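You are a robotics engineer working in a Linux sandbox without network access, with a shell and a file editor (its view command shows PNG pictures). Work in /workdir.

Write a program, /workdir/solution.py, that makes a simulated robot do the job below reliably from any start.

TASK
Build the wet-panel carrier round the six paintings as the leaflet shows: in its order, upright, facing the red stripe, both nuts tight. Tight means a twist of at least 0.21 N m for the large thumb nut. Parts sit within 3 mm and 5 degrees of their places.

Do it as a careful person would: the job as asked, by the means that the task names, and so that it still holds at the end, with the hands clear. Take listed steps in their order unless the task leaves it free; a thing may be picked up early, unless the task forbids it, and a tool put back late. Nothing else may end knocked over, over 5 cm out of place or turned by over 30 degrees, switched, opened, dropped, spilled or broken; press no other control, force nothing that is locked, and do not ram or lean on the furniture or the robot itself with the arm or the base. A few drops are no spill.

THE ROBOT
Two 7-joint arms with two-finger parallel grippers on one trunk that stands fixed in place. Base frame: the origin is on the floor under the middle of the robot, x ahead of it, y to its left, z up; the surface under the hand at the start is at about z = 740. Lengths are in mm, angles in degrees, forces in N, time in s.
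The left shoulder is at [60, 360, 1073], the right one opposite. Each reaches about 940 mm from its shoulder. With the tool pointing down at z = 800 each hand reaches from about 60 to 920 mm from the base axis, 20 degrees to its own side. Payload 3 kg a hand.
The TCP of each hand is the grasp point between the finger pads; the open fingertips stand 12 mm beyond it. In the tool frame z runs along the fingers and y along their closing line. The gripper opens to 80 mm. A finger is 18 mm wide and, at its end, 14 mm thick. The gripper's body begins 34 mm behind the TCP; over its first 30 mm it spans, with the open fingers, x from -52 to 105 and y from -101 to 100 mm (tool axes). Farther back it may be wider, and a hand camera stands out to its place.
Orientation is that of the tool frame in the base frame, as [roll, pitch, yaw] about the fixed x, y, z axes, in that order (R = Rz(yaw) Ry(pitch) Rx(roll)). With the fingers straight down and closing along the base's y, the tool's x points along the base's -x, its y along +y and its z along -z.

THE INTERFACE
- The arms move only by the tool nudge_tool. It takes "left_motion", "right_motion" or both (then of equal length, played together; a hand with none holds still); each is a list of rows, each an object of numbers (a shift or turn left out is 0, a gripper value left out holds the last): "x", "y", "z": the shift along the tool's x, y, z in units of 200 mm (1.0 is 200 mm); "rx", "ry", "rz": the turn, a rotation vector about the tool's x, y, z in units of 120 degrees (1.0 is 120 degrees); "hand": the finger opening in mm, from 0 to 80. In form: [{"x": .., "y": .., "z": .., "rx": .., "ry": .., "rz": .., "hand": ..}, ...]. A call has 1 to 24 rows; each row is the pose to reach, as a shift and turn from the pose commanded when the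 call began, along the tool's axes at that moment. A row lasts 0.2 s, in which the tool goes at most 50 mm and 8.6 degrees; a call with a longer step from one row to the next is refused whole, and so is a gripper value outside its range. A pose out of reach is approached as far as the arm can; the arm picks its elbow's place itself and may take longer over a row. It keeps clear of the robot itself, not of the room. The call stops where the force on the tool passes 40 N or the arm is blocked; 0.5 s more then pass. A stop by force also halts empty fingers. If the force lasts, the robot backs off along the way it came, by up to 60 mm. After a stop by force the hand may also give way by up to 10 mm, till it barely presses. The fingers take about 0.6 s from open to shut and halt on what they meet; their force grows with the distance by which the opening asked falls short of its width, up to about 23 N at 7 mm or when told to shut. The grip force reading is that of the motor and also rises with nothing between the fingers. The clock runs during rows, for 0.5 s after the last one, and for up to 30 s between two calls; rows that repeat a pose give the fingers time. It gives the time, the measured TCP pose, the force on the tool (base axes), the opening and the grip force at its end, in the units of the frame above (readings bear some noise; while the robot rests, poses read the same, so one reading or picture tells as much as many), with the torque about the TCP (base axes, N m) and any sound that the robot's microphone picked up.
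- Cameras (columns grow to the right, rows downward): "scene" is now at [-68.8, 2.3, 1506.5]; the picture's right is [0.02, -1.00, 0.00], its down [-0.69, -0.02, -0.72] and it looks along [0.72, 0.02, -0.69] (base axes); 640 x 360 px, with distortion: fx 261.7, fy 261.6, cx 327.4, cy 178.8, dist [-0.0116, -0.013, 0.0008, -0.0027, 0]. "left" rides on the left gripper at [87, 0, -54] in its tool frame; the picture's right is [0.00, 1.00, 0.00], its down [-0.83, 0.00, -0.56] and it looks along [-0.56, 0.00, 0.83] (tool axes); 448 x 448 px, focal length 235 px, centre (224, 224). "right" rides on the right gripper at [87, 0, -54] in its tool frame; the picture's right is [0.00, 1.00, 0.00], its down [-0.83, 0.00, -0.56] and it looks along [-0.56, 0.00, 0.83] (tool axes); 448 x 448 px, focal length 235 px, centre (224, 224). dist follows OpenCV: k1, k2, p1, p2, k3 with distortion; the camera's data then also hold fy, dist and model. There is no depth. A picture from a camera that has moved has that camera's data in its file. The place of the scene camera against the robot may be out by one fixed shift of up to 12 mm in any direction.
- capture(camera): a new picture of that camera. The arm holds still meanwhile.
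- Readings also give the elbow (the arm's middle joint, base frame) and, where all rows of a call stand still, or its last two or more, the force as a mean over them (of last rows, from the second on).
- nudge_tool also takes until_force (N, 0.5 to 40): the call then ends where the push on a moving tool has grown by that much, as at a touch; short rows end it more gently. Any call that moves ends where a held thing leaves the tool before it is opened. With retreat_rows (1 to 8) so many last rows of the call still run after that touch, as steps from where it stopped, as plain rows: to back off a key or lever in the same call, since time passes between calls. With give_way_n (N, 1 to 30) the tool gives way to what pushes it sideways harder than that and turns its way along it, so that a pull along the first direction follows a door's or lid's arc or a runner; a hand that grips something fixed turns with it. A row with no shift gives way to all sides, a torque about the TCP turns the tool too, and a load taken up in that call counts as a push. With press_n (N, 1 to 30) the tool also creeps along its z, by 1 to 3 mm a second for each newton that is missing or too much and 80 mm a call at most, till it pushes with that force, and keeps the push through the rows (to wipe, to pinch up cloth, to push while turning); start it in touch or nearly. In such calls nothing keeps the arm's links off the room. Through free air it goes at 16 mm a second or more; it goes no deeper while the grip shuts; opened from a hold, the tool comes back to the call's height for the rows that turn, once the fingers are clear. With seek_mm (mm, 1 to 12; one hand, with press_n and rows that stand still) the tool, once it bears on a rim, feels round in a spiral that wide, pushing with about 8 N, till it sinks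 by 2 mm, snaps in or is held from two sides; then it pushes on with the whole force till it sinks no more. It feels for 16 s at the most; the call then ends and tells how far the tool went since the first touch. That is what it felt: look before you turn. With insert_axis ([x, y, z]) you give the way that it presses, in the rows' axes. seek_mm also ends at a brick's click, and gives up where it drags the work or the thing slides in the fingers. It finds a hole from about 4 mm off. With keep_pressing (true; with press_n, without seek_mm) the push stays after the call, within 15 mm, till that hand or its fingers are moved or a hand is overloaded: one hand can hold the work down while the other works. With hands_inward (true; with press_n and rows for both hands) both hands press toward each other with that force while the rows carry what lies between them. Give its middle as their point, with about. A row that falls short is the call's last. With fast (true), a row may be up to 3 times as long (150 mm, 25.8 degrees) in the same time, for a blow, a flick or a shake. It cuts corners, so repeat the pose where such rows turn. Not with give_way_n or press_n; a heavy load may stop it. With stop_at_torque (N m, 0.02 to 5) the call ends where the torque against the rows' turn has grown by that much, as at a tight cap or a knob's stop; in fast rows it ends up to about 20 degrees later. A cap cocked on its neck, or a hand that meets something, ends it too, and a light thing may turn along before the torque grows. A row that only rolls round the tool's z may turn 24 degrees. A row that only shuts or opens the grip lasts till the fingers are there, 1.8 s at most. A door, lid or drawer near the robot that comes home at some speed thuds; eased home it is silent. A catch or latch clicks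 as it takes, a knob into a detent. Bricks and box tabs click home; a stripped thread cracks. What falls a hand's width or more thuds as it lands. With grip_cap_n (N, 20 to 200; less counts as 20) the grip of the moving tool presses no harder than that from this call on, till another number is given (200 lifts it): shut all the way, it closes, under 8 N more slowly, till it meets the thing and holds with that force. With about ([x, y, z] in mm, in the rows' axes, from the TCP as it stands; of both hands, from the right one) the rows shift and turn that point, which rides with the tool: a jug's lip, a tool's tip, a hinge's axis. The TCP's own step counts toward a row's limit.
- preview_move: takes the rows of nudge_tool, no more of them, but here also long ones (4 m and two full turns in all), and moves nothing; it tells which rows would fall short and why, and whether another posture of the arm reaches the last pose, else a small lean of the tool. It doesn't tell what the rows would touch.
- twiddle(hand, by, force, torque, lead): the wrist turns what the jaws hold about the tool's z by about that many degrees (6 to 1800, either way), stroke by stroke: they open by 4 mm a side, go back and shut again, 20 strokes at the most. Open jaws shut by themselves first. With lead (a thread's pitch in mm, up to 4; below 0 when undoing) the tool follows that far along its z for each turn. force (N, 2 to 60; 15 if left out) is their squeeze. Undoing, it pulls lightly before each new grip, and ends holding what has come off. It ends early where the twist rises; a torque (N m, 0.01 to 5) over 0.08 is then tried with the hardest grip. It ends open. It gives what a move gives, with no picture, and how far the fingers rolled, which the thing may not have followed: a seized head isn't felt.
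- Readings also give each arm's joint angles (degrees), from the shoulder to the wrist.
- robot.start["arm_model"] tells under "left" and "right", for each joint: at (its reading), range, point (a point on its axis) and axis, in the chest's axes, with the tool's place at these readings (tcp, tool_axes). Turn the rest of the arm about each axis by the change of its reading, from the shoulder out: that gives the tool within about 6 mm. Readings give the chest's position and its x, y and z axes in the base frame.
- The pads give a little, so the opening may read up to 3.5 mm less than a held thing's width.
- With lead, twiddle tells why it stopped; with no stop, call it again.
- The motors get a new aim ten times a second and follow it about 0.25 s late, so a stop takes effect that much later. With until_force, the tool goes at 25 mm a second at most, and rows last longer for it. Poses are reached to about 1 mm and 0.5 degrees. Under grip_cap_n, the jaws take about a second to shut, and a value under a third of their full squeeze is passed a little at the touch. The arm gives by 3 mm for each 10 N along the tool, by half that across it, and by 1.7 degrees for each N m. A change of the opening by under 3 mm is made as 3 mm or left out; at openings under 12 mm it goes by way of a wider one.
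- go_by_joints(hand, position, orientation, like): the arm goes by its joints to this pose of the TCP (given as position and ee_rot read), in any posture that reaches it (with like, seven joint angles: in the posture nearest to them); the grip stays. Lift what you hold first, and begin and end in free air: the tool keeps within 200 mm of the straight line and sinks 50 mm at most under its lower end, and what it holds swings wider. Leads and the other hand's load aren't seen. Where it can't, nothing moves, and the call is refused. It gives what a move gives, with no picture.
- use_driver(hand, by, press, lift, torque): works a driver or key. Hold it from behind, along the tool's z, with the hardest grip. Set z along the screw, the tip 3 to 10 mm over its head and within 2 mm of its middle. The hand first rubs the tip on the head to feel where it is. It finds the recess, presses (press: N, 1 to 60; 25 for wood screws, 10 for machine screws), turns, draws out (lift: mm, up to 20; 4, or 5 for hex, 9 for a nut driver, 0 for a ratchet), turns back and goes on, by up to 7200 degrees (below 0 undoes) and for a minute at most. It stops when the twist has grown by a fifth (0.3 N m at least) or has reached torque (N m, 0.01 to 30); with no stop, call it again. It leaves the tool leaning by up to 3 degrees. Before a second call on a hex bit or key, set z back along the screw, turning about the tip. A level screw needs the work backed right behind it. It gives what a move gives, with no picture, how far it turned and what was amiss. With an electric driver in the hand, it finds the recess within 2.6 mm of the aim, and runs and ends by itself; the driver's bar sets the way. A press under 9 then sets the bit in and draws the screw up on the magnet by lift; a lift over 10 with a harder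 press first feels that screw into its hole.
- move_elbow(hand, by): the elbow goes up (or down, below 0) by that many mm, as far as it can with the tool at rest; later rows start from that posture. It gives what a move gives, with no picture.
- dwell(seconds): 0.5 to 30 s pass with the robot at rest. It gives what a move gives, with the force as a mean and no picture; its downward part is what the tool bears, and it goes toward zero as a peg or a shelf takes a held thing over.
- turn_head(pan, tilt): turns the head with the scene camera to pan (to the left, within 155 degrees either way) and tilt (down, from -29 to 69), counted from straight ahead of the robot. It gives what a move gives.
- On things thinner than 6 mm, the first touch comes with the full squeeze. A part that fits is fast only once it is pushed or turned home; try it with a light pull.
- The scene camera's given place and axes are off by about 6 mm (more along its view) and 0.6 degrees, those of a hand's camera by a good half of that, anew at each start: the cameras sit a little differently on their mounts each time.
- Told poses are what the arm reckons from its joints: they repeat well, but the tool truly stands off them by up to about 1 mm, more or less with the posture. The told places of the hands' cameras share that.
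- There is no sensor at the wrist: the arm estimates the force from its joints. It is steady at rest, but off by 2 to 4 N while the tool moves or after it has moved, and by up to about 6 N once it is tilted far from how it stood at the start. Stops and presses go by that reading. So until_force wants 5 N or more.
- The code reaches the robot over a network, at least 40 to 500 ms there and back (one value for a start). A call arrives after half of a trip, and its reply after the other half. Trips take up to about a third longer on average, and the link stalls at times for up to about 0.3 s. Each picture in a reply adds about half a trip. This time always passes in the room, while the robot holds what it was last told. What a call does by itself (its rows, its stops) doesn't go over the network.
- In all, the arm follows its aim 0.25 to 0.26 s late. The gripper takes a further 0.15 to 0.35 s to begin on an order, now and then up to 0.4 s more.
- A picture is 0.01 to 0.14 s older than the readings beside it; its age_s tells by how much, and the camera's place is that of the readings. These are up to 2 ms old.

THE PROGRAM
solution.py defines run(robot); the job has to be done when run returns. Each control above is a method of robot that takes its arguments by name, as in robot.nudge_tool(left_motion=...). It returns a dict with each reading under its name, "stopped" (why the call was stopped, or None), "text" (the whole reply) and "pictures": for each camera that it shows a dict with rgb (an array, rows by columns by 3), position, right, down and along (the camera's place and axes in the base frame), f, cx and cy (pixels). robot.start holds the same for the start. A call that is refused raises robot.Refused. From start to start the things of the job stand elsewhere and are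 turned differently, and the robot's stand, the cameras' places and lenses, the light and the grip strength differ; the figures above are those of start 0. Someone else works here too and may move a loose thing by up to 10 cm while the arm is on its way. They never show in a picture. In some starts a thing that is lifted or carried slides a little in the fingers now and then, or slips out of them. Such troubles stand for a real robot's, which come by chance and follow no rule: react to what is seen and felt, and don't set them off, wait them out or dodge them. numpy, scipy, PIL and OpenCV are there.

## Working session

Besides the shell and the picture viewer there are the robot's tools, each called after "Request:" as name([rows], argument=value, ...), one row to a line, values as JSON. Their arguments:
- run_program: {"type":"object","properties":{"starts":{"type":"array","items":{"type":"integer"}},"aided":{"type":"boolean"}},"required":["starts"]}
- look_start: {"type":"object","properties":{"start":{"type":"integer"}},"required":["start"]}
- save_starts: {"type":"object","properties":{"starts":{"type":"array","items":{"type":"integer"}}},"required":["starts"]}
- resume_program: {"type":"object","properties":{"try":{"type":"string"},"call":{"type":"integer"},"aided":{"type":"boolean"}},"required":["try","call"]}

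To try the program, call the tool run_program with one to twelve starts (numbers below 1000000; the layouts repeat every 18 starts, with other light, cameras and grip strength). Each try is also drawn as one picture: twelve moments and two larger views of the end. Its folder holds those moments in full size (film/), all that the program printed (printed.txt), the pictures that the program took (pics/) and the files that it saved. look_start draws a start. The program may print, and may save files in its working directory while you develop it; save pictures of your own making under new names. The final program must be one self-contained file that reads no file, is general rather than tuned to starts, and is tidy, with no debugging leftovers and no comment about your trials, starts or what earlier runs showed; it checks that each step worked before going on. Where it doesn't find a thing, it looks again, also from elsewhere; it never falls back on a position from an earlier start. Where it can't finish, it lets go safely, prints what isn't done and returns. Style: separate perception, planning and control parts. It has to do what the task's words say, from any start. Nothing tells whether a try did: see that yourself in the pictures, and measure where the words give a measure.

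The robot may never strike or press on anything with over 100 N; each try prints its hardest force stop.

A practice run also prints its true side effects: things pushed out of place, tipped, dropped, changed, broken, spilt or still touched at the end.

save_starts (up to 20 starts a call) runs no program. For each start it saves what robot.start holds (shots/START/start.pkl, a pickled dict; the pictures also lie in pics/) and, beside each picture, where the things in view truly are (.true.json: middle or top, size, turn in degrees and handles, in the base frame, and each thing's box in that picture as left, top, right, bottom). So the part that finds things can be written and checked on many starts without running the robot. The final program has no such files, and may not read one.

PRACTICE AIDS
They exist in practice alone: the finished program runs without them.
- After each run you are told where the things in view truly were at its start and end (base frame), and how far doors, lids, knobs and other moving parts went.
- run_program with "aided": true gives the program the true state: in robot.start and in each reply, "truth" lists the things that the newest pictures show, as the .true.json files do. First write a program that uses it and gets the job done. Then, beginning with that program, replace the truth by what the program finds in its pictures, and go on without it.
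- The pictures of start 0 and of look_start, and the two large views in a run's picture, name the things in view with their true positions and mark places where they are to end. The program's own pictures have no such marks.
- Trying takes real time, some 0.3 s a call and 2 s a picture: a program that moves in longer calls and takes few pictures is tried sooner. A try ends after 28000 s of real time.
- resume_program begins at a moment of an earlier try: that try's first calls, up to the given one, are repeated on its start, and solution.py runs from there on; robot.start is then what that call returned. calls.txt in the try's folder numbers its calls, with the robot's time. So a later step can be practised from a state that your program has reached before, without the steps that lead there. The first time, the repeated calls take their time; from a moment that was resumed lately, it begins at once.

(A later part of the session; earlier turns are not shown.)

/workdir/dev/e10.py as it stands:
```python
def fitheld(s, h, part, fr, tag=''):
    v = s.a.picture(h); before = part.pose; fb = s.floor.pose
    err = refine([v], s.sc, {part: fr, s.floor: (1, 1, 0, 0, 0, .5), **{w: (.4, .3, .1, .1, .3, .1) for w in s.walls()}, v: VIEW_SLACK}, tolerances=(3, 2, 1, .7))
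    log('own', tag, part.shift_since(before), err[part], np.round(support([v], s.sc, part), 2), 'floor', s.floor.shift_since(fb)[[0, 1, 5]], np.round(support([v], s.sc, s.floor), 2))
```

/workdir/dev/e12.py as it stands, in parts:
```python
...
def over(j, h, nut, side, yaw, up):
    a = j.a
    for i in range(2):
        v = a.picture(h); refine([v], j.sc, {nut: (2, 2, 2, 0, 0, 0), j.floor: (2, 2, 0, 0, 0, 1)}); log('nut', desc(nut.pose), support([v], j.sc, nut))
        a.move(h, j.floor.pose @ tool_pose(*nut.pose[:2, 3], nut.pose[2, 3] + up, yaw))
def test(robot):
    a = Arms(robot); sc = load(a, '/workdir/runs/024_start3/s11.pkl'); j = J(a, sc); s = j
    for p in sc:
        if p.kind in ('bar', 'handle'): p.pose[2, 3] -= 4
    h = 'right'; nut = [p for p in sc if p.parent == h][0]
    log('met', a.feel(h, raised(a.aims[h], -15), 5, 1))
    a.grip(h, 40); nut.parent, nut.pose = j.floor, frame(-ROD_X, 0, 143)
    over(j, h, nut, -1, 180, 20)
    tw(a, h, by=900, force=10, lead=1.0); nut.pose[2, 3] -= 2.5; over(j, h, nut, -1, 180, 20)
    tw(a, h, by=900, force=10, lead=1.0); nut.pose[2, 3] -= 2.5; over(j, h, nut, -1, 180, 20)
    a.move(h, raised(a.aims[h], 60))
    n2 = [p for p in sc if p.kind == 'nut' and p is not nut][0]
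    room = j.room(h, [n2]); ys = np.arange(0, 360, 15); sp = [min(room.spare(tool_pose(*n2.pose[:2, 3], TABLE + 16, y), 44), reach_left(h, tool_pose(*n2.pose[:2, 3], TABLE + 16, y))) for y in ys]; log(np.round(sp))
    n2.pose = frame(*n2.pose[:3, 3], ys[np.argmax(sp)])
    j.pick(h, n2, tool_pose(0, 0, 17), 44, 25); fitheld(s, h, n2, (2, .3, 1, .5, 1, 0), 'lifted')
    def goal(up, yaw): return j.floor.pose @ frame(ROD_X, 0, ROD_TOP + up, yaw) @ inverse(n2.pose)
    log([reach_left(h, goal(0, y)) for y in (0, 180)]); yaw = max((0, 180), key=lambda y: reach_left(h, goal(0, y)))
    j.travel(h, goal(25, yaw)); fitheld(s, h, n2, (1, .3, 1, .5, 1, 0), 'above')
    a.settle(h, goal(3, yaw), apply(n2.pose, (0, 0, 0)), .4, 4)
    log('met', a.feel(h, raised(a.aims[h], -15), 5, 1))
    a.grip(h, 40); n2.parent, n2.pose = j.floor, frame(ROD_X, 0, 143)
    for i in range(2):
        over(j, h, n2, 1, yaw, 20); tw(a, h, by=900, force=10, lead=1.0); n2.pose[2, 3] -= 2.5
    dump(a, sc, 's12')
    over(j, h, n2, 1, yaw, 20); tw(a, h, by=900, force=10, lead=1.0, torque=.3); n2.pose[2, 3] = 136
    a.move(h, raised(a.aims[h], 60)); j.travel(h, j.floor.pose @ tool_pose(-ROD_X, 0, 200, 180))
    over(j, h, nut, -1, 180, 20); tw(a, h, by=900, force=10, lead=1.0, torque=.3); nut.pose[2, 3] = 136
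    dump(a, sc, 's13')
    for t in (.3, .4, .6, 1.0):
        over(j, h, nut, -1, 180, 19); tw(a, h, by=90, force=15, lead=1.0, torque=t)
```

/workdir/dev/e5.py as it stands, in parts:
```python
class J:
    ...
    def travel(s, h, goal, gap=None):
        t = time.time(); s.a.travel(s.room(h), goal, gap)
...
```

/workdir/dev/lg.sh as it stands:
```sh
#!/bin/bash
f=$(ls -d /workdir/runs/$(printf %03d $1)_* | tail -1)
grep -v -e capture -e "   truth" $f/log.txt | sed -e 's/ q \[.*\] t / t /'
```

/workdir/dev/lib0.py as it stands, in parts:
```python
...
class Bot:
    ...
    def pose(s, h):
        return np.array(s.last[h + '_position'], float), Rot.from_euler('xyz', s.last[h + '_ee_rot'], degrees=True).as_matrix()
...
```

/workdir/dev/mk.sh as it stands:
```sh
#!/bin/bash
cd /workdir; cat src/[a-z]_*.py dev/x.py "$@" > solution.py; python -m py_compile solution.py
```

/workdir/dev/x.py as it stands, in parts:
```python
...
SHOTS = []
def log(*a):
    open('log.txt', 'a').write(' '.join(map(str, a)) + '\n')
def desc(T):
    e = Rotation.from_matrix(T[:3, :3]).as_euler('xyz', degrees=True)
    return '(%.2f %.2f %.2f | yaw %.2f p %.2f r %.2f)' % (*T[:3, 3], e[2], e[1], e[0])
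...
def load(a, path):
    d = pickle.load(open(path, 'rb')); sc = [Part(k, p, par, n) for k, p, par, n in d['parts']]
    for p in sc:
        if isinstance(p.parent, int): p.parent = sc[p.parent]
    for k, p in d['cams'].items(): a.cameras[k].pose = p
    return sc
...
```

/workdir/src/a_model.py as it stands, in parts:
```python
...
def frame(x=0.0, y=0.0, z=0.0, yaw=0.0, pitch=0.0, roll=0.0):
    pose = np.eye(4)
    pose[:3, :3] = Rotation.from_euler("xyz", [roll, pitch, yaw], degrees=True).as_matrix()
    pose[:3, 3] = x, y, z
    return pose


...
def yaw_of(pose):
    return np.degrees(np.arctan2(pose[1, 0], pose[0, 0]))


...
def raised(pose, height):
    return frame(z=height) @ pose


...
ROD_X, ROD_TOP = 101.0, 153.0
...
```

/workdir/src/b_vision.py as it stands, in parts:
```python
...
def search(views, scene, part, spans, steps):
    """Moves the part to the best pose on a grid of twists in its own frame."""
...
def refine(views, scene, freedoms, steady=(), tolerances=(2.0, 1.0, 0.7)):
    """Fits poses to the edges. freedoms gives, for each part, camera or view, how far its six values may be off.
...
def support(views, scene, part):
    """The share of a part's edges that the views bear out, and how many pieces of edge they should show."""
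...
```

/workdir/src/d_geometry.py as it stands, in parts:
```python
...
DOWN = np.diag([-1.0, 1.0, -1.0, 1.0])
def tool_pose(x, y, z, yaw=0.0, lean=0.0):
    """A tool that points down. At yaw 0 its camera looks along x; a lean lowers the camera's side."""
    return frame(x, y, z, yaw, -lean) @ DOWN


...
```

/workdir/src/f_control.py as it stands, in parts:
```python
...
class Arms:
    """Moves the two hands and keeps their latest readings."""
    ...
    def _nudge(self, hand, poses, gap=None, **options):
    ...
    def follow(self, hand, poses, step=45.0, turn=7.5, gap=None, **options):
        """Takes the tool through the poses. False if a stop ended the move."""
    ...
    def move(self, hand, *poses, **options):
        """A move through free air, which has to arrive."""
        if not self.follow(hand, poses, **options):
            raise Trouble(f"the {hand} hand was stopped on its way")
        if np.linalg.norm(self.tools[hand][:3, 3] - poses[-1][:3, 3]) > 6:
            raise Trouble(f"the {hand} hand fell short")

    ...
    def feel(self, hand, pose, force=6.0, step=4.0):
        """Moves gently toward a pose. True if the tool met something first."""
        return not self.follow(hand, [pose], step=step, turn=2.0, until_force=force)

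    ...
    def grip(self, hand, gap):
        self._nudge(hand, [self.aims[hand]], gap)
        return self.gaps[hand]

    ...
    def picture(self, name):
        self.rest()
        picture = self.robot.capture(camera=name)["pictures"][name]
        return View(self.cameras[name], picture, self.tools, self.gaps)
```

Request:
resume_program(try="024_start3", call=221, aided=true)

```text
start 3: the program crashed; ended at 637 s after 84 calls; force stops 1, the hardest at 40 N; side effects: none; picture: runs/025_start3/film.png
truly, at the start (base frame, mm): carrier floor middle [631.0, 11.0, 816.0], turned 9.0 degrees; grooved end wall middle [589.0, 406.0, 805.0], turned -77.0 degrees; plywood guard middle [553.0, 224.0, 763.0], turned -81.0 degrees; grooved end wall middle [513.0, -439.0, 805.0], turned 66.0 degrees; plywood guard middle [567.0, -238.0, 763.0], turned -81.0 degrees; landscape painting middle [666.0, -222.0, 795.0], turned -81.0 degrees; landscape painting middle [593.0, 230.0, 795.0], turned -81.0 degrees; landscape painting middle [725.0, -213.0, 795.0], turned -81.0 degrees; landscape painting middle [712.0, 248.0, 795.0], turned -81.0 degrees; landscape painting middle [607.0, -232.0, 795.0], turned -81.0 degrees; landscape painting middle [652.0, 239.0, 795.0], turned -81.0 degrees; clamping bar middle [433.0, -4.0, 746.0], turned -92.0 degrees; carrying handle middle [471.0, 300.0, 767.0], turned 88.0 degrees; large thumb nut middle [508.0, -143.0, 747.0], turned 0.0 degrees; large thumb nut middle [629.0, -510.0, 747.0], turned 38.0 degrees; slotted drying block middle [633.0, 236.0, 750.0], turned -81.0 degrees
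truly, at the end (base frame, mm): carrier floor middle [629.0, 10.0, 816.0], turned 9.0 degrees; grooved end wall middle [706.0, 22.0, 804.0], turned -171.0 degrees; plywood guard middle [639.0, -52.0, 773.0], turned 9.0 degrees; grooved end wall middle [552.0, -3.0, 804.0], turned 9.0 degrees; plywood guard middle [567.0, -238.0, 763.0], turned -81.0 degrees; landscape painting middle [666.0, -222.0, 795.0], turned -81.0 degrees; landscape painting middle [593.0, 230.0, 795.0], turned -81.0 degrees; landscape painting middle [725.0, -213.0, 795.0], turned -81.0 degrees; landscape painting middle [711.0, 248.0, 795.0], turned -81.0 degrees; landscape painting middle [607.0, -232.0, 795.0], turned -81.0 degrees; landscape painting middle [652.0, 239.0, 795.0], turned -81.0 degrees; clamping bar middle [629.0, 9.0, 865.0], turned 9.0 degrees; carrying handle middle [629.0, 10.0, 898.0], turned -171.0 degrees; large thumb nut middle [529.0, -6.0, 885.0], turned -6.0 degrees; slotted drying block middle [646.0, -225.0, 750.0], turned -81.0 degrees; slotted drying block middle [632.0, 236.0, 750.0], turned -81.0 degrees
Traceback (most recent call last):
  File "solution.py", line 980, in run
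    try: test(Spy(robot))
         ~~~~^^^^^^^^^^^^
  File "solution.py", line 1095, in test
    over(j, h, nut, -1, 180, 20); tw(a, h, by=900, force=10, lead=1.0, torque=.3); nut.pose[2, 3] = 136
    ~~~~^^^^^^^^^^^^^^^^^^^^^^^^
  File "solution.py", line 1068, in over
    a.move(h, j.floor.pose @ tool_pose(*nut.pose[:2, 3], nut.pose[2, 3] + up, yaw))
    ~~~~~~^^^^^^^^^^^^^^^^^^^^^^^^^^^^^^^^^^^^^^^^^^^^^^^^^^^^^^^^^^^^^^^^^^^^^^^^^
  File "solution.py", line 838, in move
    raise Trouble(f"the {hand} hand was stopped on its way")
<run_path>.Trouble: the right hand was stopped on its way
```

```bash
cd /workdir; dev/lg.sh 25 | grep -v -e "nudge . [12345]  " -e "^keys" -e go_by | sed -e "s/{'until_force': 7}//" -e 's/np.float64//g' -e 's/\.0,/,/g' | cut -c1-260; grep keys runs/025*/log.txt | tail -1
```

```text
  #1 nudge r 16 {'until_force': 5} [530.8, -5.4, 900.2] [179.9, 0.7, -171.1] F [-1.3, -0.1, 2.6] M [0.15, 0.01, -0.11] gap 26.5 t 288.6 
met False
nut (-99.86 0.00 143.03 | yaw 0.00 p 0.00 r 0.00) ((0.7567240644314476), (27.468457365796617))
  #5 nudge r 22  [531.2, -4.7, 902.5] [-180, -0.3, -12.4] F [-1, 1.1, -0.8] M [0.28, 0, -0.31] gap 39.8 t 296.0 
nut (-99.26 -0.10 144.63 | yaw 0.00 p 0.00 r 0.00) ((0.5931634492095424), (23.531427604992864))
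  #10 twidd r 0 {'by': 900, 'force': 10, 'lead': 1.0} [529.7, -6.1, 903.3] [-179.6, -0.2, -171.9] F [-1.1, 0, -0.8] M [0.22, -0.03, -0.05] gap 41.3 t 352.6 
      fingers rolled: 900.0 | strokes: 6
   T [('loor', [629, 10, 816.0], 0, 9.0), (' bar', [630, 10, 865.0], 0, 9.0), (' nut', [530, -6, 887.0], 0, 174.0)]
nut (-99.35 0.89 140.27 | yaw 0.00 p 0.00 r 0.00) ((0.569551946394859), (27.26713840035513))
  #15 nudge r 22  [530.8, -5.2, 900.7] [-179.9, -0.2, -12.4] F [-0.5, 0.1, -0.5] M [0.19, 0, -0.24] gap 41.3 t 360.0 
nut (-99.05 0.07 142.39 | yaw 0.00 p 0.00 r 0.00) ((0.720650276372611), (21.518552658537462))
  #20 twidd r 0 {'by': 900, 'force': 10, 'lead': 1.0} [528.6, -6.4, 899.6] [-179.5, 0.1, -171.3] F [-1, 0.6, -0.8] M [0.07, -0.1, -0.19] gap 41.3 t 416.4 
      fingers rolled: 900.0 | strokes: 6
   T [('loor', [628, 10, 816.0], 0, 9.0), (' bar', [628, 9, 865.0], 0, 9.0), (' nut', [529, -6, 885.0], 0, -6.0)]
nut (-99.72 1.09 140.01 | yaw 0.00 p 0.00 r 0.00) ((0.21940099025010554), (27.361364027854904))
  #25 nudge r 22  [529.7, -5.3, 899.5] [179.7, -0.2, -12.0] F [1, 0.1, -0.4] M [0.36, 0.1, -0.01] gap 41.3 t 423.8 
nut (-98.83 0.05 140.01 | yaw 0.00 p 0.00 r 0.00) ((0.7102409058370204), (21.45227475485357))
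[  7.   7.   7.   7.   7.   7.   7.   7.   7.   7.   7.   7.   7. -15. -60. -15.   7.   7.   7.   7.   7.   7.   7.   7.]
pick nut (628.85 -510.59 740.00 | yaw -0.01 p 0.00 r 0.00) [ 0.75 22.22] room 8.0
  #37 nudge r 6 {'until_force': 9} [629, -510, 756.8] [179.9, -0.1, 180.0] F [0.4, 0.2, 0.5] M [0.29, 0.09, -0.03] gap 44.5 t 438.3 
  #39 nudge r 7 {'until_force': 12} [629.2, -510.2, 782.1] [179.9, -0.1, 180.0] F [-0.8, 1.1, -1.6] M [0.17, 0.05, -0.29] gap 26.9 t 441.9 
own lifted [-1.53  0.03  0.34 -0.05  0.83 -0.  ] [0.79 0.26 0.6  0.46 0.63 0.  ] [ 0.8  16.82] floor [0. 0. 0.] [0. 0.]
[(38.538877621178244), (31.17302076008434)]
own above [ 0.38  0.09  0.21 -0.02  0.34  0.  ] [0.61 0.26 0.42 0.45 0.48 0.  ] [ 0.9  16.84] floor [-0.23 -0.36  0.4 ] [ 0.63 18.  ]
  #49 nudge r 16 {'until_force': 5} [726.4, 25.9, 909.9] [179.9, 1.3, -170.6] F [0.2, -0.1, -0.1] M [0.22, 0.11, 0.02] gap 26.9 t 453.8 stopped in row 10 (right hand): the force on the tool changed by as much as was asked; the commanded pose now lies on the ro
      stopped in row 10 (right hand): the force on the tool changed by as much as was asked; the commanded pose now lies on the row's line, as far along as the tool got
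met True
nut (101.26 0.47 143.30 | yaw 0.00 p 0.00 r 0.00) ((0.29405555852345217), (27.11968927316064))
nut (103.48 0.58 141.37 | yaw 0.00 p 0.00 r 0.00) ((0.4879508852784114), (25.266790671571123))
  #57 twidd r 0 {'by': 900, 'force': 10, 'lead': 1.0} [727.5, 25.9, 901.5] [180, -0.5, -150.3] F [-2.3, 0.6, -1.5] M [0.26, -0.09, -0.12] gap 12.1 t 523.5 
      fingers rolled: 340.0 | strokes: 10
   T [('loor', [628, 10, 816.0], 0, 9.0), (' bar', [629, 9, 865.0], 0, 9.0), (' nut', [529, -6, 885.0], 0, -6.0), (' nut', [692, 50, 876.0], 152, 103.0)]
nut (103.32 0.96 138.56 | yaw 0.00 p 0.00 r 0.00) ((0.20867528775334498), (9.728713400689207))
nut (103.21 0.97 139.43 | yaw 0.00 p 0.00 r 0.00) ((0.6299007069425496), (5.86514257176362))
  #66 twidd r 0 {'by': 900, 'force': 10, 'lead': 1.0} [728, 27.1, 900.2] [179.9, 0, -137.8] F [-0.7, 0.5, -0.3] M [0.18, -0.09, -0.07] gap 12.1 t 561.6 it turns too hard, or the strokes slip, at about 0.13 N m
      fingers rolled: 106.0 | strokes: 5 | stopped: it turns too hard, or the strokes slip, at about 0.13 N m
   T [('loor', [629, 10, 816.0], 0, 9.0), (' bar', [629, 10, 865.0], 0, 9.0), (' nut', [529, -6, 885.0], 0, -6.0), (' nut', [692, 51, 876.0], 152, 104.0)]
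=== dump s12 at call 68
nut (102.69 1.60 136.63 | yaw 0.00 p 0.00 r 0.00) ((0.24049879607564512), (8.067706151348577))
nut (102.17 0.45 135.96 | yaw 0.00 p 0.00 r 0.00) ((0.5380666296252271), (3.004173158288101))
  #75 twidd r 0 {'by': 900, 'force': 10, 'lead': 1, 'torque': 0.3} [728.9, 26.3, 895.2] [-179.9, 0.4, -172.1] F [0.1, 0.4, -0.2] M [0.24, 0.01, -0.04] gap 12.5 t 625.8 
      fingers rolled: 900.0 | strokes: 7
   T [('loor', [629, 10, 816.0], 0, 9.0), (' bar', [629, 9, 865.0], 0, 9.0), (' nut', [529, -6, 885.0], 0, -6.0), (' nut', [693, 50, 876.0], 152, 103.0)]
nut (-99.53 -0.03 139.19 | yaw 0.00 p 0.00 r 0.00) ((0.6663049205297157), (26.368759744887655))
      stopped in row 1 (right hand): the force on the tool passed its limit at 40 N (the readings are from after the stop); the commanded pose is now the measured one
keys ['stopped', 'text', 't', 'chest position', 'chest axes', 'head pan, tilt', 'fingers rolled', 'strokes', 'truth', 'pictures']
```

```bash
cd /workdir; python - <<'E'
s=open('dev/e12.py').read()
s=s.replace("""        v = a.picture(h); refine([v], j.sc, {nut: (2, 2, 2, 0, 0, 0), j.floor: (2, 2, 0, 0, 0, 1)}); log('nut', desc(nut.pose), support([v], j.sc, nut))
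        a.move(h, j.floor.pose @ tool_pose(*nut.pose[:2, 3], nut.pose[2, 3] + up, yaw))""",
"""        v = a.picture(h); search([v], j.sc, j.floor, (4, 4, 0, 0, 0, 2), (.7, .7, 1, 1, 1, .4)); refine([v], j.sc, {nut: (.2, .2, 2, 0, 0, 0), j.floor: (2, 2, 0, 0, 0, 1)}); log('nut', desc(nut.pose), np.round(support([v], j.sc, nut), 2), desc(j.floor.pose))
        a.move(h, j.floor.pose @ tool_pose(*nut.pose[:2, 3], nut.pose[2, 3] + up, yaw))""").replace("for i in range(2):\n        v =","for i in range(1):\n        v =")
s=s.replace("-1, 180,","-1, 0,").replace("tool_pose(-ROD_X, 0, 200, 180)","tool_pose(-ROD_X, 0, 200, 0)")
s=s.replace("""    j.travel(h, goal(25, yaw)); fitheld""","""    j.travel(h, goal(25, yaw)); v = a.picture(h); search([v], j.sc, j.floor, (5, 5, 0, 0, 0, 2), (.7, .7, 1, 1, 1, .4)); log(desc(j.floor.pose)); fitheld""")
s=s.replace("""    log('met', a.feel(h, raised(a.aims[h], -15), 5, 1))
    a.grip(h, 40); n2""","""    a.move(h, frame(-3, 0, 0) @ a.aims[h]); log('met', a.feel(h, raised(a.aims[h], -15), 5, 1))
    a._nudge(h, [a.aims[h]] * 3, press_n=6, seek_mm=5); a.picture(h)
    a.grip(h, 40); n2""")
open('dev/e12.py','w').write(s)
E
dev/mk.sh dev/e5.py dev/e8.py dev/e10.py dev/e12.py
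```

```text
(no output)
```

Request:
resume_program(try="024_start3", call=221, aided=true)

```text
start 3: the program ran to its end; ended at 753 s after 95 calls; force stops 0; side effects: none; picture: runs/026_start3/film.png
truly, at the start (base frame, mm): carrier floor middle [631.0, 11.0, 816.0], turned 9.0 degrees; grooved end wall middle [589.0, 406.0, 805.0], turned -77.0 degrees; plywood guard middle [553.0, 224.0, 763.0], turned -81.0 degrees; grooved end wall middle [513.0, -439.0, 805.0], turned 66.0 degrees; plywood guard middle [567.0, -238.0, 763.0], turned -81.0 degrees; landscape painting middle [666.0, -222.0, 795.0], turned -81.0 degrees; landscape painting middle [593.0, 230.0, 795.0], turned -81.0 degrees; landscape painting middle [725.0, -213.0, 795.0], turned -81.0 degrees; landscape painting middle [712.0, 248.0, 795.0], turned -81.0 degrees; landscape painting middle [607.0, -232.0, 795.0], turned -81.0 degrees; landscape painting middle [652.0, 239.0, 795.0], turned -81.0 degrees; clamping bar middle [433.0, -4.0, 746.0], turned -92.0 degrees; carrying handle middle [471.0, 300.0, 767.0], turned 88.0 degrees; large thumb nut middle [508.0, -143.0, 747.0], turned 0.0 degrees; large thumb nut middle [629.0, -510.0, 747.0], turned 38.0 degrees; slotted drying block middle [633.0, 236.0, 750.0], turned -81.0 degrees
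truly, at the end (base frame, mm): carrier floor middle [628.0, 8.0, 816.0], turned 9.0 degrees; grooved end wall middle [705.0, 21.0, 804.0], turned -171.0 degrees; grooved end wall middle [551.0, -4.0, 804.0], turned 9.0 degrees; plywood guard middle [567.0, -238.0, 763.0], turned -81.0 degrees; landscape painting middle [666.0, -222.0, 795.0], turned -81.0 degrees; landscape painting middle [593.0, 230.0, 795.0], turned -81.0 degrees; landscape painting middle [725.0, -213.0, 795.0], turned -81.0 degrees; landscape painting middle [711.0, 248.0, 795.0], turned -81.0 degrees; landscape painting middle [607.0, -232.0, 795.0], turned -81.0 degrees; landscape painting middle [652.0, 239.0, 795.0], turned -81.0 degrees; clamping bar middle [628.0, 8.0, 865.0], turned 9.0 degrees; carrying handle middle [629.0, 9.0, 898.0], turned -171.0 degrees; large thumb nut middle [529.0, -8.0, 884.0], turned -48.0 degrees; slotted drying block middle [646.0, -225.0, 750.0], turned -81.0 degrees; slotted drying block middle [632.0, 236.0, 750.0], turned -81.0 degrees; leaflet middle [941.0, 54.0, 873.0], turned -102.0 degrees
```

```bash
cd /workdir; dev/lg.sh 26 | grep -v -e "nudge . [12345]  " -e "^keys" -e go_by | sed -e "s/{'until_force': 7}//" -e 's/np.float64//g' -e 's/\.0,/,/g' -e 's/ p 0.00 r 0.00//g' | cut -c1-260
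```

```text
  #1 nudge r 16 {'until_force': 5} [530.8, -5.4, 900.2] [179.9, 0.7, -171.1] F [-1.3, -0.1, 2.6] M [0.15, 0.01, -0.11] gap 26.5 t 288.6 
met False
nut (-100.93 0.10 143.76 | yaw 0.00) [ 0.71 27.53] (630.15 10.46 740.00 | yaw 8.95)
  #6 twidd r 0 {'by': 900, 'force': 10, 'lead': 1.0} [530.6, -6.2, 901.6] [-179.2, 0.1, -172.3] F [-0.8, 2.5, -0.5] M [0.01, -0.06, -0.11] gap 41.3 t 354.1 
      fingers rolled: 900.0 | strokes: 7
   T [('loor', [630, 10, 816.0], 0, 9.0), (' bar', [630, 10, 865.0], 0, 9.0), (' nut', [530, -6, 887.0], 0, 173.0)]
nut (-100.89 0.17 141.09 | yaw 0.00) [ 0.7 29.1] (629.57 10.12 740.00 | yaw 9.07)
  #12 twidd r 0 {'by': 900, 'force': 10, 'lead': 1.0} [528.2, -6.7, 899.6] [-179.2, 0.5, -171.0] F [-1.9, 1, -0.9] M [0.13, -0.08, 0.04] gap 41.3 t 419.2 
      fingers rolled: 900.0 | strokes: 7
   T [('loor', [628, 9, 816.0], 0, 9.0), (' bar', [628, 9, 865.0], 0, 9.0), (' nut', [529, -7, 885.0], 0, -6.0)]
nut (-100.83 0.21 138.54 | yaw 0.00) [ 0.59 27.34] (628.19 9.19 740.00 | yaw 9.11)
[  7.   7.   7.   7.   7.   7.   7.   7.   7.   7.   7.   7.   7. -15. -60. -15.   7.   7.   7.   7.   7.   7.   7.   7.]
pick nut (628.98 -510.28 740.00 | yaw -0.00) [ 0.81 22.17] room 8.0
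  #25 nudge r 6 {'until_force': 9} [629.5, -510, 756.7] [179.9, -0.1, -179.9] F [0, -0.2, 0.7] M [0.17, 0.09, -0.06] gap 44.5 t 432.8 
  #27 nudge r 7 {'until_force': 12} [629.5, -509.9, 781.6] [179.9, -0.1, -179.9] F [-0.9, 0.2, -2.0] M [0.08, -0.11, -0.15] gap 26.9 t 436.0 
own lifted [-1.78  0.01  0.34 -0.04  0.76 -0.01] [0.77 0.26 0.6  0.46 0.62 0.  ] [ 0.79 16.82] floor [0. 0. 0.] [0. 0.]
[(38.103546059598784), (30.980231025956982)]
(627.50 9.08 740.00 | yaw 9.11)
own above [ 0.65  0.05  0.27 -0.01  0.39 -0.  ] [0.62 0.26 0.42 0.44 0.47 0.  ] [ 0.92 16.86] floor [ 0.2  -0.14  0.17] [ 0.64 18.  ]
  #39 nudge r 15 {'until_force': 5} [723.2, 25.1, 909.6] [179.8, 1.1, -170.8] F [-0.1, 1.7, 0.1] M [0.1, -0.09, -0.05] gap 26.9 t 450.4 stopped in row 8 (right hand): the force on the tool changed by as much as was asked; the commanded pose now lies on the row
      stopped in row 8 (right hand): the force on the tool changed by as much as was asked; the commanded pose now lies on the row's line, as far along as the tool got
met True
  #40 nudge r 3 {'press_n': 6, 'seek_mm': 5} [728.2, 24.6, 899.1] [179.8, 1.1, -170.8] F [0.7, 1.1, 1.1] M [0.11, -0.03, 0.03] gap 26.5 t 458.2 stopped in row 3 (right hand): it sank and bears again, or is held from two sides; the commanded pose is now the mea
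      the right tool went since the first touch: [4.2, -0.8, -10.4] | stopped in row 3 (right hand): it sank and bears again, or is held from two sides; the commanded pose is now the measured one
nut (101.01 -0.11 144.11 | yaw 0.00) [ 0.58 22.53] (627.61 8.57 740.00 | yaw 9.20)
  #47 twidd r 0 {'by': 900, 'force': 10, 'lead': 1.0} [728, 24.5, 901.4] [-179.4, -0.1, -171.4] F [-1, 1, -0.7] M [0.22, -0.03, -0.15] gap 41.3 t 523.4 
      fingers rolled: 900.0 | strokes: 7
   T [('loor', [629, 9, 816.0], 0, 9.0), (' bar', [629, 9, 865.0], 0, 9.0), (' nut', [529, -7, 885.0], 0, -6.0), (' nut', [728, 25, 887.0], 0, -127.0)]
nut (101.01 -0.21 141.43 | yaw 0.00) [ 0.63 22.43] (627.73 8.67 740.00 | yaw 9.19)
  #53 twidd r 0 {'by': 900, 'force': 10, 'lead': 1.0} [728, 24.3, 895.4] [-179.1, -0.4, -171.8] F [-0.9, 0.4, 0.3] M [0.11, 0.04, -0.03] gap 41.7 t 587.5 
      fingers rolled: 900.0 | strokes: 7
   T [('loor', [629, 9, 816.0], 0, 9.0), (' bar', [629, 8, 865.0], 0, 9.0), (' nut', [529, -7, 885.0], 0, -6.0), (' nut', [729, 24, 885.0], 0, 53.0)]
=== dump s12 at call 55
nut (101.00 -0.34 138.96 | yaw 0.00) [ 0.7  19.23] (627.81 8.80 740.00 | yaw 9.03)
  #59 twidd r 0 {'by': 900, 'force': 10, 'lead': 1, 'torque': 0.3} [728.3, 24.7, 894.1] [-179.6, -0.1, 160.6] F [-0.4, -0.2, -1.4] M [0.26, -0.02, -0.01] gap 41.7 t 628.0 the twist at the wrist rose to the torque asked for
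      fingers rolled: 402.0 | strokes: 5 | stopped: the twist at the wrist rose to the torque asked for
   T [('loor', [629, 9, 816.0], 0, 9.0), (' bar', [629, 9, 865.0], 0, 9.0), (' nut', [529, -7, 885.0], 0, -6.0), (' nut', [729, 24, 884.0], 0, -34.0)]
nut (-100.82 0.15 137.75 | yaw 0.00) [ 0.81 21.71] (628.29 8.64 740.00 | yaw 9.00)
  #69 twidd r 0 {'by': 900, 'force': 10, 'lead': 1, 'torque': 0.3} [528.7, -7.7, 897.1] [-179.6, 0, -151.9] F [-0.4, -0.2, -0.1] M [0.19, 0.13, -0.05] gap 41.7 t 681.2 the twist at the wrist rose to the torque asked for
      fingers rolled: 370.0 | strokes: 6 | stopped: the twist at the wrist rose to the torque asked for
   T [('loor', [629, 8, 816.0], 0, 9.0), (' bar', [629, 8, 865.0], 0, 9.0), (' nut', [529, -8, 884.0], 0, -43.0), (' nut', [728, 24, 884.0], 0, -34.0)]
=== dump s13 at call 71
nut (-100.86 0.24 136.60 | yaw 0.00) [ 0.48 25.46] (628.36 8.05 740.00 | yaw 9.15)
  #75 twidd r 0 {'by': 90, 'force': 15, 'lead': 1, 'torque': 0.3} [528.8, -8.4, 896.0] [-179.9, 0.2, 91.5] F [0.3, 0.1, -0.2] M [0.28, 0.14, -0.02] gap 41.7 t 709.7 
      fingers rolled: 90.0 | strokes: 4
   T [('loor', [629, 8, 816.0], 0, 9.0), (' bar', [629, 8, 865.0], 0, 9.0), (' nut', [529, -8, 884.0], 0, -48.0), (' nut', [728, 24, 884.0], 0, -34.0)]
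nut (-100.75 0.22 137.72 | yaw 0.00) [ 0.58 27.23] (627.61 8.23 740.00 | yaw 9.16)
  #80 nudge r 14  [527.6, -7.3, 896.1] [-179.8, -0.1, -170.6] F [-0.2, -0.7, -1.7] M [0.25, -0.07, -0.08] gap 41.7 t 715.6 
  #81 twidd r 0 {'by': 90, 'force': 15, 'lead': 1, 'torque': 0.4} [528.6, -7.8, 896.9] [180, -0.1, 99.1] F [-1.5, 0.9, 0.0] M [0.18, -0.03, 0.08] gap 42.5 t 724.0 
      fingers rolled: 90.0 | strokes: 2
   T [('loor', [629, 8, 816.0], 0, 9.0), (' bar', [629, 8, 865.0], 0, 9.0), (' nut', [529, -8, 884.0], 0, -48.0), (' nut', [728, 24, 884.0], 0, -34.0)]
nut (-100.72 0.18 137.81 | yaw 0.00) [ 0.56 26.05] (627.73 8.47 740.00 | yaw 9.16)
  #86 nudge r 13  [528.2, -7.5, 896.6] [-179.9, 0, -170.9] F [-0.6, 0.4, -0.3] M [0.17, -0.01, -0.03] gap 42.5 t 729.7 
  #87 twidd r 0 {'by': 90, 'force': 15, 'lead': 1, 'torque': 0.6} [528.6, -7.5, 896.6] [-179.9, 0, 99.2] F [-1.1, 1, 0.4] M [0.04, -0.14, -0.14] gap 42.5 t 738.1 
      fingers rolled: 90.0 | strokes: 2
   T [('loor', [628, 8, 816.0], 0, 9.0), (' bar', [628, 8, 865.0], 0, 9.0), (' nut', [529, -8, 884.0], 0, -48.0), (' nut', [728, 24, 884.0], 0, -34.0)]
nut (-100.71 0.16 137.48 | yaw 0.00) [ 0.57 26.04] (627.68 8.48 740.00 | yaw 9.22)
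  #92 nudge r 13  [528.2, -7.1, 896.0] [-179.9, 0.2, -170.6] F [0.3, 2, 0.1] M [0.07, 0.17, -0.22] gap 42.5 t 743.7 
  #93 twidd r 0 {'by': 90, 'force': 15, 'lead': 1, 'torque': 1.0} [528.7, -7.8, 896.2] [179.9, 0.2, 99.2] F [-0.4, 0.7, -0.2] M [0.15, 0.09, -0.14] gap 42.5 t 751.5 
      fingers rolled: 90.0 | strokes: 2
   T [('loor', [628, 8, 816.0], 0, 9.0), (' bar', [628, 8, 865.0], 0, 9.0), (' nut', [529, -8, 884.0], 0, -48.0), (' nut', [728, 24, 884.0], 0, -34.0)]
```

```bash
cd /workdir; python - <<'E'
s=open('dev/e12.py').read()
open('dev/e12.py','w').write(s[:s.index('def test(')])
E
cat > dev/e13.py <<'E'
def test(robot):
    a = Arms(robot); sc = load(a, '/workdir/runs/026_start3/s13.pkl'); j = J(a, sc); h = 'right'
    nut = [p for p in sc if p.kind == 'nut' and p.pose[0, 3] < 0][0]
    over(j, h, nut, -1, 0, 21)
    P = lambda y: j.floor.pose @ tool_pose(-ROD_X, 0, 137 + 15.5, y)
    a.move(h, P(25)); a.grip(h, 0)
    def say(y):
        a.picture(h); T = SHOTS[-1][2]['truth']
        log('Y', y, 'tool %.1f' % (yaw_of(a.tools[h] @ DOWN) - 9), 'Mz', a.reply['right_moment'][2], 'F', a.forces[h], 'gap', a.gaps[h], a.reply['right_gripper_force'], [(t['name'][-4:], t['yaw']) for t in T if t['name'] == 'carrier floor' or (t['name'] == 'large thumb nut' and t['centre'][0] < 600)])
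    say(25)
    for y in list(range(23, 10, -2)) + list(range(7, -26, -4)) + list(range(-23, -10, 2)) + list(range(-5, 45, 8)) + list(range(39, -30, -4)):
        a.follow(h, [P(y)], turn=2); say(y)
E
dev/mk.sh dev/e5.py dev/e8.py dev/e10.py dev/e12.py dev/e13.py
```

```text
(no output)
```

Request:
resume_program(try="026_start3", call=292, aided=true)

```text
start 3: the program ran to its end; ended at 797 s after 151 calls; force stops 0; side effects: pc nut0 is still touched; picture: runs/027_start3/film.png
truly, at the start (base frame, mm): carrier floor middle [631.0, 11.0, 816.0], turned 9.0 degrees; grooved end wall middle [589.0, 406.0, 805.0], turned -77.0 degrees; plywood guard middle [553.0, 224.0, 763.0], turned -81.0 degrees; grooved end wall middle [513.0, -439.0, 805.0], turned 66.0 degrees; plywood guard middle [567.0, -238.0, 763.0], turned -81.0 degrees; landscape painting middle [666.0, -222.0, 795.0], turned -81.0 degrees; landscape painting middle [593.0, 230.0, 795.0], turned -81.0 degrees; landscape painting middle [725.0, -213.0, 795.0], turned -81.0 degrees; landscape painting middle [712.0, 248.0, 795.0], turned -81.0 degrees; landscape painting middle [607.0, -232.0, 795.0], turned -81.0 degrees; landscape painting middle [652.0, 239.0, 795.0], turned -81.0 degrees; clamping bar middle [433.0, -4.0, 746.0], turned -92.0 degrees; carrying handle middle [471.0, 300.0, 767.0], turned 88.0 degrees; large thumb nut middle [508.0, -143.0, 747.0], turned 0.0 degrees; large thumb nut middle [629.0, -510.0, 747.0], turned 38.0 degrees; slotted drying block middle [633.0, 236.0, 750.0], turned -81.0 degrees
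truly, at the end (base frame, mm): carrier floor middle [629.0, 8.0, 816.0], turned 9.0 degrees; grooved end wall middle [705.0, 20.0, 804.0], turned -171.0 degrees; grooved end wall middle [552.0, -4.0, 804.0], turned 9.0 degrees; plywood guard middle [567.0, -238.0, 763.0], turned -81.0 degrees; landscape painting middle [666.0, -222.0, 795.0], turned -81.0 degrees; landscape painting middle [593.0, 230.0, 795.0], turned -81.0 degrees; landscape painting middle [725.0, -213.0, 795.0], turned -81.0 degrees; landscape painting middle [711.0, 248.0, 795.0], turned -81.0 degrees; landscape painting middle [607.0, -232.0, 795.0], turned -81.0 degrees; landscape painting middle [652.0, 239.0, 795.0], turned -81.0 degrees; clamping bar middle [629.0, 8.0, 865.0], turned 9.0 degrees; carrying handle middle [629.0, 9.0, 898.0], turned -171.0 degrees; large thumb nut middle [529.0, -8.0, 884.0], turned -68.0 degrees; slotted drying block middle [646.0, -225.0, 750.0], turned -81.0 degrees; slotted drying block middle [632.0, 236.0, 750.0], turned -81.0 degrees; leaflet middle [941.0, 54.0, 873.0], turned -102.0 degrees
```

```bash
cd /workdir; dev/lg.sh 27 | grep -e "^Y" -e "^     " | cut -c1-160
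```

```text
Y 25 tool 25.3 Mz -0.13 F [-1.2 -0.1  1.1] gap 26.5 25.4 [('loor', 9.0), (' nut', -43.0)]
Y 23 tool 23.3 Mz 0.03 F [-1.   1.1  0.4] gap 26.5 24.8 [('loor', 9.0), (' nut', -43.0)]
Y 21 tool 21.4 Mz 0.2 F [-1.5  0.8 -0.3] gap 26.5 25.1 [('loor', 9.0), (' nut', -44.0)]
Y 19 tool 19.7 Mz 0.09 F [-0.5 -0.3 -0.2] gap 26.5 25.1 [('loor', 9.0), (' nut', -45.0)]
Y 17 tool 17.7 Mz 0.07 F [-0.6  0.6  0.1] gap 26.5 25.2 [('loor', 9.0), (' nut', -47.0)]
Y 15 tool 15.4 Mz 0.13 F [ 0.2  1.1 -0.5] gap 26.5 25.5 [('loor', 9.0), (' nut', -49.0)]
Y 13 tool 13.7 Mz 0.1 F [-0.8  2.1  0.4] gap 26.5 25.6 [('loor', 9.0), (' nut', -51.0)]
Y 11 tool 11.5 Mz 0.17 F [-2.4  1.   0. ] gap 26.5 25.2 [('loor', 9.0), (' nut', -53.0)]
Y 7 tool 7.7 Mz 0.14 F [-0.5 -0.6 -0.2] gap 26.5 24.8 [('loor', 9.0), (' nut', -56.0)]
Y 3 tool 3.7 Mz 0.14 F [-0.3 -1.3 -0.8] gap 26.5 24.5 [('loor', 9.0), (' nut', -60.0)]
Y -1 tool -0.6 Mz 0.15 F [-0.1  0.5 -0.9] gap 26.5 24.9 [('loor', 9.0), (' nut', -64.0)]
Y -5 tool -4.3 Mz 0.11 F [ 0.3 -0.2  0.2] gap 26.5 24.9 [('loor', 9.0), (' nut', -67.0)]
Y -9 tool -8.4 Mz 0.09 F [ 0.4  2.1 -2. ] gap 26.9 24.8 [('loor', 9.0), (' nut', -68.0)]
Y -13 tool -12.7 Mz 0.12 F [ 0.1 -0.7 -1.1] gap 27.3 24.8 [('loor', 9.0), (' nut', -68.0)]
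Y -17 tool -16.6 Mz 0.05 F [-0.7  0.3  0.7] gap 27.3 24.6 [('loor', 9.0), (' nut', -68.0)]
Y -21 tool -20.5 Mz 0.04 F [-0.3  0.6  0.1] gap 27.3 24.6 [('loor', 9.0), (' nut', -68.0)]
Y -25 tool -24.9 Mz 0.06 F [-1.2  1.6  0.3] gap 26.9 25.0 [('loor', 9.0), (' nut', -68.0)]
Y -23 tool -23.1 Mz -0.14 F [ 0.9  1.2 -0.2] gap 27.3 25.2 [('loor', 9.0), (' nut', -68.0)]
Y -21 tool -21.2 Mz -0.23 F [-0.1  0.7 -0.6] gap 27.3 25.1 [('loor', 9.0), (' nut', -68.0)]
Y -19 tool -19.0 Mz -0.15 F [-2.5  1.6  0.7] gap 27.3 24.8 [('loor', 9.0), (' nut', -67.0)]
Y -17 tool -17.2 Mz -0.13 F [-1.4  1.1  0.1] gap 27.3 25.0 [('loor', 9.0), (' nut', -67.0)]
Y -15 tool -14.9 Mz -0.2 F [-0.8  0.6  0.4] gap 27.3 25.0 [('loor', 9.0), (' nut', -67.0)]
Y -13 tool -13.0 Mz -0.2 F [-0.3  1.1 -1. ] gap 27.3 24.7 [('loor', 9.0), (' nut', -67.0)]
Y -11 tool -11.0 Mz -0.13 F [ 0.2  0.7 -0.2] gap 27.3 24.4 [('loor', 9.0), (' nut', -67.0)]
Y -5 tool -4.8 Mz -0.01 F [-0.2  0.  -0.5] gap 26.9 25.3 [('loor', 9.0), (' nut', -67.0)]
Y 3 tool 2.9 Mz -0.41 F [-1.4 -0.3 -0.5] gap 26.5 25.2 [('loor', 9.0), (' nut', -64.0)]
Y 11 tool 10.9 Mz -0.28 F [-0.7  1.8  0.4] gap 26.5 25.0 [('loor', 9.0), (' nut', -57.0)]
Y 19 tool 18.9 Mz -0.26 F [-0.8  1.3 -0.1] gap 26.5 24.8 [('loor', 9.0), (' nut', -49.0)]
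Y 27 tool 26.9 Mz -0.17 F [ 0.6  1.  -0.7] gap 26.5 25.2 [('loor', 9.0), (' nut', -41.0)]
Y 35 tool 35.0 Mz -0.05 F [-1.3  2.   0.2] gap 26.5 24.9 [('loor', 9.0), (' nut', -33.0)]
Y 43 tool 43.2 Mz -0.14 F [ 0.1  0.6 -1.4] gap 26.5 25.0 [('loor', 9.0), (' nut', -24.0)]
Y 39 tool 39.5 Mz 0.11 F [ 0.6  0.6 -1.6] gap 26.5 25.4 [('loor', 9.0), (' nut', -27.0)]
Y 35 tool 35.5 Mz 0.16 F [-0.4 -0.6 -0.6] gap 26.5 24.9 [('loor', 9.0), (' nut', -30.0)]
Y 31 tool 31.5 Mz 0.06 F [-0.7 -0.1 -1.2] gap 26.5 24.8 [('loor', 9.0), (' nut', -34.0)]
Y 27 tool 27.5 Mz 0.03 F [-0.4  0.4  0.2] gap 26.5 24.7 [('loor', 9.0), (' nut', -38.0)]
Y 23 tool 23.6 Mz 0.05 F [-0.1  1.  -0.2] gap 26.5 25.1 [('loor', 9.0), (' nut', -42.0)]
Y 19 tool 19.7 Mz 0.04 F [-0.7  0.3 -0.5] gap 26.5 25.1 [('loor', 9.0), (' nut', -45.0)]
Y 15 tool 15.5 Mz 0.11 F [-1.3  0.5 -0.2] gap 26.5 25.4 [('loor', 9.0), (' nut', -49.0)]
Y 11 tool 11.5 Mz 0.17 F [-0.8 -0.5  0.2] gap 26.5 25.4 [('loor', 9.0), (' nut', -53.0)]
Y 7 tool 7.7 Mz 0.1 F [ 0.   0.  -0.3] gap 26.5 24.8 [('loor', 9.0), (' nut', -56.0)]
Y 3 tool 3.6 Mz 0.17 F [-0.8  0.9  0.2] gap 26.5 24.9 [('loor', 9.0), (' nut', -60.0)]
Y -1 tool -0.2 Mz 0.2 F [-0.5  2.2 -0.6] gap 26.5 25.3 [('loor', 9.0), (' nut', -64.0)]
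Y -5 tool -4.1 Mz 0.13 F [ 0.8  2.5 -0.8] gap 26.5 25.5 [('loor', 9.0), (' nut', -67.0)]
Y -9 tool -8.5 Mz 0.15 F [ 0.3  1.5 -0.6] gap 26.9 24.3 [('loor', 9.0), (' nut', -68.0)]
Y -13 tool -12.5 Mz 0.18 F [-1.   2.7  0. ] gap 27.3 24.6 [('loor', 9.0), (' nut', -68.0)]
Y -17 tool -16.5 Mz 0.18 F [-1.4 -0.3  0.4] gap 27.3 25.1 [('loor', 9.0), (' nut', -68.0)]
Y -21 tool -20.6 Mz 0.11 F [0.1 0.1 0.6] gap 27.3 25.1 [('loor', 9.0), (' nut', -68.0)]
Y -25 tool -24.8 Mz -0.02 F [ 0.6  3.4 -0.3] gap 26.9 24.9 [('loor', 9.0), (' nut', -68.0)]
Y -29 tool -28.7 Mz -0.11 F [1.3 0.3 0.1] gap 26.9 25.2 [('loor', 9.0), (' nut', -68.0)]
```

```bash
cd /workdir; cat > dev/e13.py <<'E'
def test(robot):
    a = Arms(robot); sc = load(a, '/workdir/runs/026_start3/s13.pkl'); j = J(a, sc); h = 'right'
    nut = [p for p in sc if p.kind == 'nut' and p.pose[0, 3] < 0][0]
    over(j, h, nut, -1, 0, 21)
    P = lambda y: j.floor.pose @ tool_pose(-ROD_X, 0, 137 + 17, y)
    def say(y):
        m = a.reply['right_moment'][2]; st = a.stopped; a.picture(h); T = SHOTS[-1][2]['truth']
        log('Y', y, st, 'tool %.1f' % (yaw_of(a.tools[h] @ DOWN) - 9), 'Mz', m, a.reply['right_moment'][2], 'gap', a.gaps[h], [t['yaw'] for t in T if t['name'] == 'carrier floor' or (t['name'] == 'large thumb nut' and t['centre'][0] < 600)])
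        return T
    def turn(to, n, **kw):
        y0 = yaw_of(a.aims[h] @ DOWN) - yaw_of(j.floor.pose)
        a._nudge(h, [P(y0 + (to - y0) * (k + 1) / n) for k in range(n)], **kw)
    a.move(h, P(50))
    for t in (.05, .08, .12, .16, .2):
        turn(-46, 24, stop_at_torque=t); say(('air', t)); a.move(h, P(50))
    a.move(h, P(-5)); a.grip(h, 0); a.move(h, P(50)); T = say('loose'); log([t for t in T if 'nut' in t['name']][0])
    for t in (.1, .15, .2, .25, .3, .35, .4, .5, .6):
        turn(-46, 24, stop_at_torque=t); say(('nut', t))
        a.move(h, P(50)); say('back')
E
dev/mk.sh dev/e5.py dev/e8.py dev/e10.py dev/e12.py dev/e13.py
```

```text
(no output)
```

Request:
resume_program(try="026_start3", call=292, aided=true)

```text
start 3: the program ran to its end; ended at 819 s after 83 calls; force stops 0; side effects: pc nut0 is still touched; picture: runs/028_start3/film.png
truly, at the start (base frame, mm): carrier floor middle [631.0, 11.0, 816.0], turned 9.0 degrees; grooved end wall middle [589.0, 406.0, 805.0], turned -77.0 degrees; plywood guard middle [553.0, 224.0, 763.0], turned -81.0 degrees; grooved end wall middle [513.0, -439.0, 805.0], turned 66.0 degrees; plywood guard middle [567.0, -238.0, 763.0], turned -81.0 degrees; landscape painting middle [666.0, -222.0, 795.0], turned -81.0 degrees; landscape painting middle [593.0, 230.0, 795.0], turned -81.0 degrees; landscape painting middle [725.0, -213.0, 795.0], turned -81.0 degrees; landscape painting middle [712.0, 248.0, 795.0], turned -81.0 degrees; landscape painting middle [607.0, -232.0, 795.0], turned -81.0 degrees; landscape painting middle [652.0, 239.0, 795.0], turned -81.0 degrees; clamping bar middle [433.0, -4.0, 746.0], turned -92.0 degrees; carrying handle middle [471.0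, 300.0, 767.0], turned 88.0 degrees; large thumb nut middle [508.0, -143.0, 747.0], turned 0.0 degrees; large thumb nut middle [629.0, -510.0, 747.0], turned 38.0 degrees; slotted drying block middle [633.0, 236.0, 750.0], turned -81.0 degrees
truly, at the end (base frame, mm): carrier floor middle [629.0, 8.0, 816.0], turned 9.0 degrees; grooved end wall middle [705.0, 21.0, 804.0], turned -171.0 degrees; plywood guard middle [639.0, -54.0, 773.0], turned 9.0 degrees; grooved end wall middle [552.0, -4.0, 804.0], turned 9.0 degrees; plywood guard middle [567.0, -238.0, 763.0], turned -81.0 degrees; landscape painting middle [666.0, -222.0, 795.0], turned -81.0 degrees; landscape painting middle [593.0, 230.0, 795.0], turned -81.0 degrees; landscape painting middle [725.0, -213.0, 795.0], turned -81.0 degrees; landscape painting middle [711.0, 248.0, 795.0], turned -81.0 degrees; landscape painting middle [607.0, -232.0, 795.0], turned -81.0 degrees; landscape painting middle [652.0, 239.0, 795.0], turned -81.0 degrees; clamping bar middle [629.0, 8.0, 865.0], turned 9.0 degrees; carrying handle middle [629.0, 9.0, 898.0], turned -171.0 degrees; large thumb nut middle [529.0, -8.0, 884.0], turned 13.0 degrees; large thumb nut middle [728.0, 24.0, 884.0], turned -34.0 degrees; slotted drying block middle [646.0, -225.0, 750.0], turned -81.0 degrees
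```

```bash
cd /workdir; dev/lg.sh 28 | grep -e "^Y" -e "^{" | cut -c1-260;  dev/lg.sh 28 | grep -e "^     " | sort | uniq -c | cut -c1-250
```

```text
Y ('air', 0.05) True tool -11.6 Mz -0.08 -0.11 gap 41.7 [9.0, -43.0]
Y ('air', 0.08) True tool 22.4 Mz -0.1 -0.08 gap 41.7 [9.0, -43.0]
Y ('air', 0.12) False tool -45.6 Mz -0.12 -0.12 gap 41.7 [9.0, -43.0]
Y ('air', 0.16) False tool -45.5 Mz -0.09 -0.05 gap 41.7 [9.0, -43.0]
Y ('air', 0.2) True tool -18.4 Mz 0.04 0.02 gap 41.7 [9.0, -43.0]
Y loose False tool 50.2 Mz -0.07 -0.04 gap 26.5 [9.0, 12.0]
{'name': 'large thumb nut', 'centre': [529.0, -8.0, 884.0], 'size': [28.0, 28.0, 14.0], 'yaw': 12.0, 'tilt': 0, 'foot_top_z': [877.0, 891.0]}
Y ('nut', 0.1) True tool 30.7 Mz -0.09 -0.19 gap 26.5 [9.0, -7.0]
Y back False tool 50.2 Mz -0.14 -0.08 gap 26.5 [9.0, 13.0]
Y ('nut', 0.15) True tool 43.2 Mz -0.09 -0.07 gap 26.5 [9.0, 6.0]
Y back False tool 50.0 Mz -0.18 -0.14 gap 26.5 [9.0, 13.0]
Y ('nut', 0.2) True tool 39.9 Mz -0.08 -0.05 gap 26.5 [9.0, 3.0]
Y back False tool 50.1 Mz -0.05 -0.04 gap 26.5 [9.0, 13.0]
Y ('nut', 0.25) True tool 13.8 Mz -0.01 0.05 gap 26.5 [9.0, -23.0]
Y back False tool 50.4 Mz -0.06 -0.04 gap 26.5 [9.0, 14.0]
Y ('nut', 0.3) True tool -0.3 Mz -0.13 -0.09 gap 26.5 [9.0, -36.0]
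Y back False tool 50.5 Mz -0.03 0.0 gap 26.5 [9.0, 15.0]
Y ('nut', 0.35) False tool -45.5 Mz -0.03 -0.01 gap 27.3 [9.0, -63.0]
Y back False tool 50.4 Mz -0.14 -0.13 gap 26.5 [9.0, 13.0]
Y ('nut', 0.4) True tool -17.1 Mz -0.12 -0.09 gap 26.5 [9.0, -52.0]
Y back False tool 50.5 Mz -0.15 -0.11 gap 26.5 [9.0, 14.0]
Y ('nut', 0.5) False tool -45.7 Mz 0.16 0.07 gap 27.3 [9.0, -63.0]
Y back False tool 50.5 Mz -0.05 -0.01 gap 26.5 [9.0, 13.0]
Y ('nut', 0.6) False tool -45.6 Mz 0.01 -0.07 gap 27.3 [9.0, -64.0]
Y back False tool 50.3 Mz -0.09 -0.05 gap 26.5 [9.0, 13.0]
      1       stopped in row 11 (right hand): the torque grew by the amount asked; the commanded pose is now the measured one
      1       stopped in row 14 (right hand): the torque grew by the amount asked; the commanded pose is now the measured one
      1       stopped in row 17 (right hand): the torque grew by the amount asked; the commanded pose is now the measured one
      2       stopped in row 18 (right hand): the torque grew by the amount asked; the commanded pose is now the measured one
      2       stopped in row 3 (right hand): the torque grew by the amount asked; the commanded pose is now the measured one
      1       stopped in row 6 (right hand): the torque grew by the amount asked; the commanded pose is now the measured one
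      1       stopped in row 9 (right hand): the torque grew by the amount asked; the commanded pose is now the measured one
```

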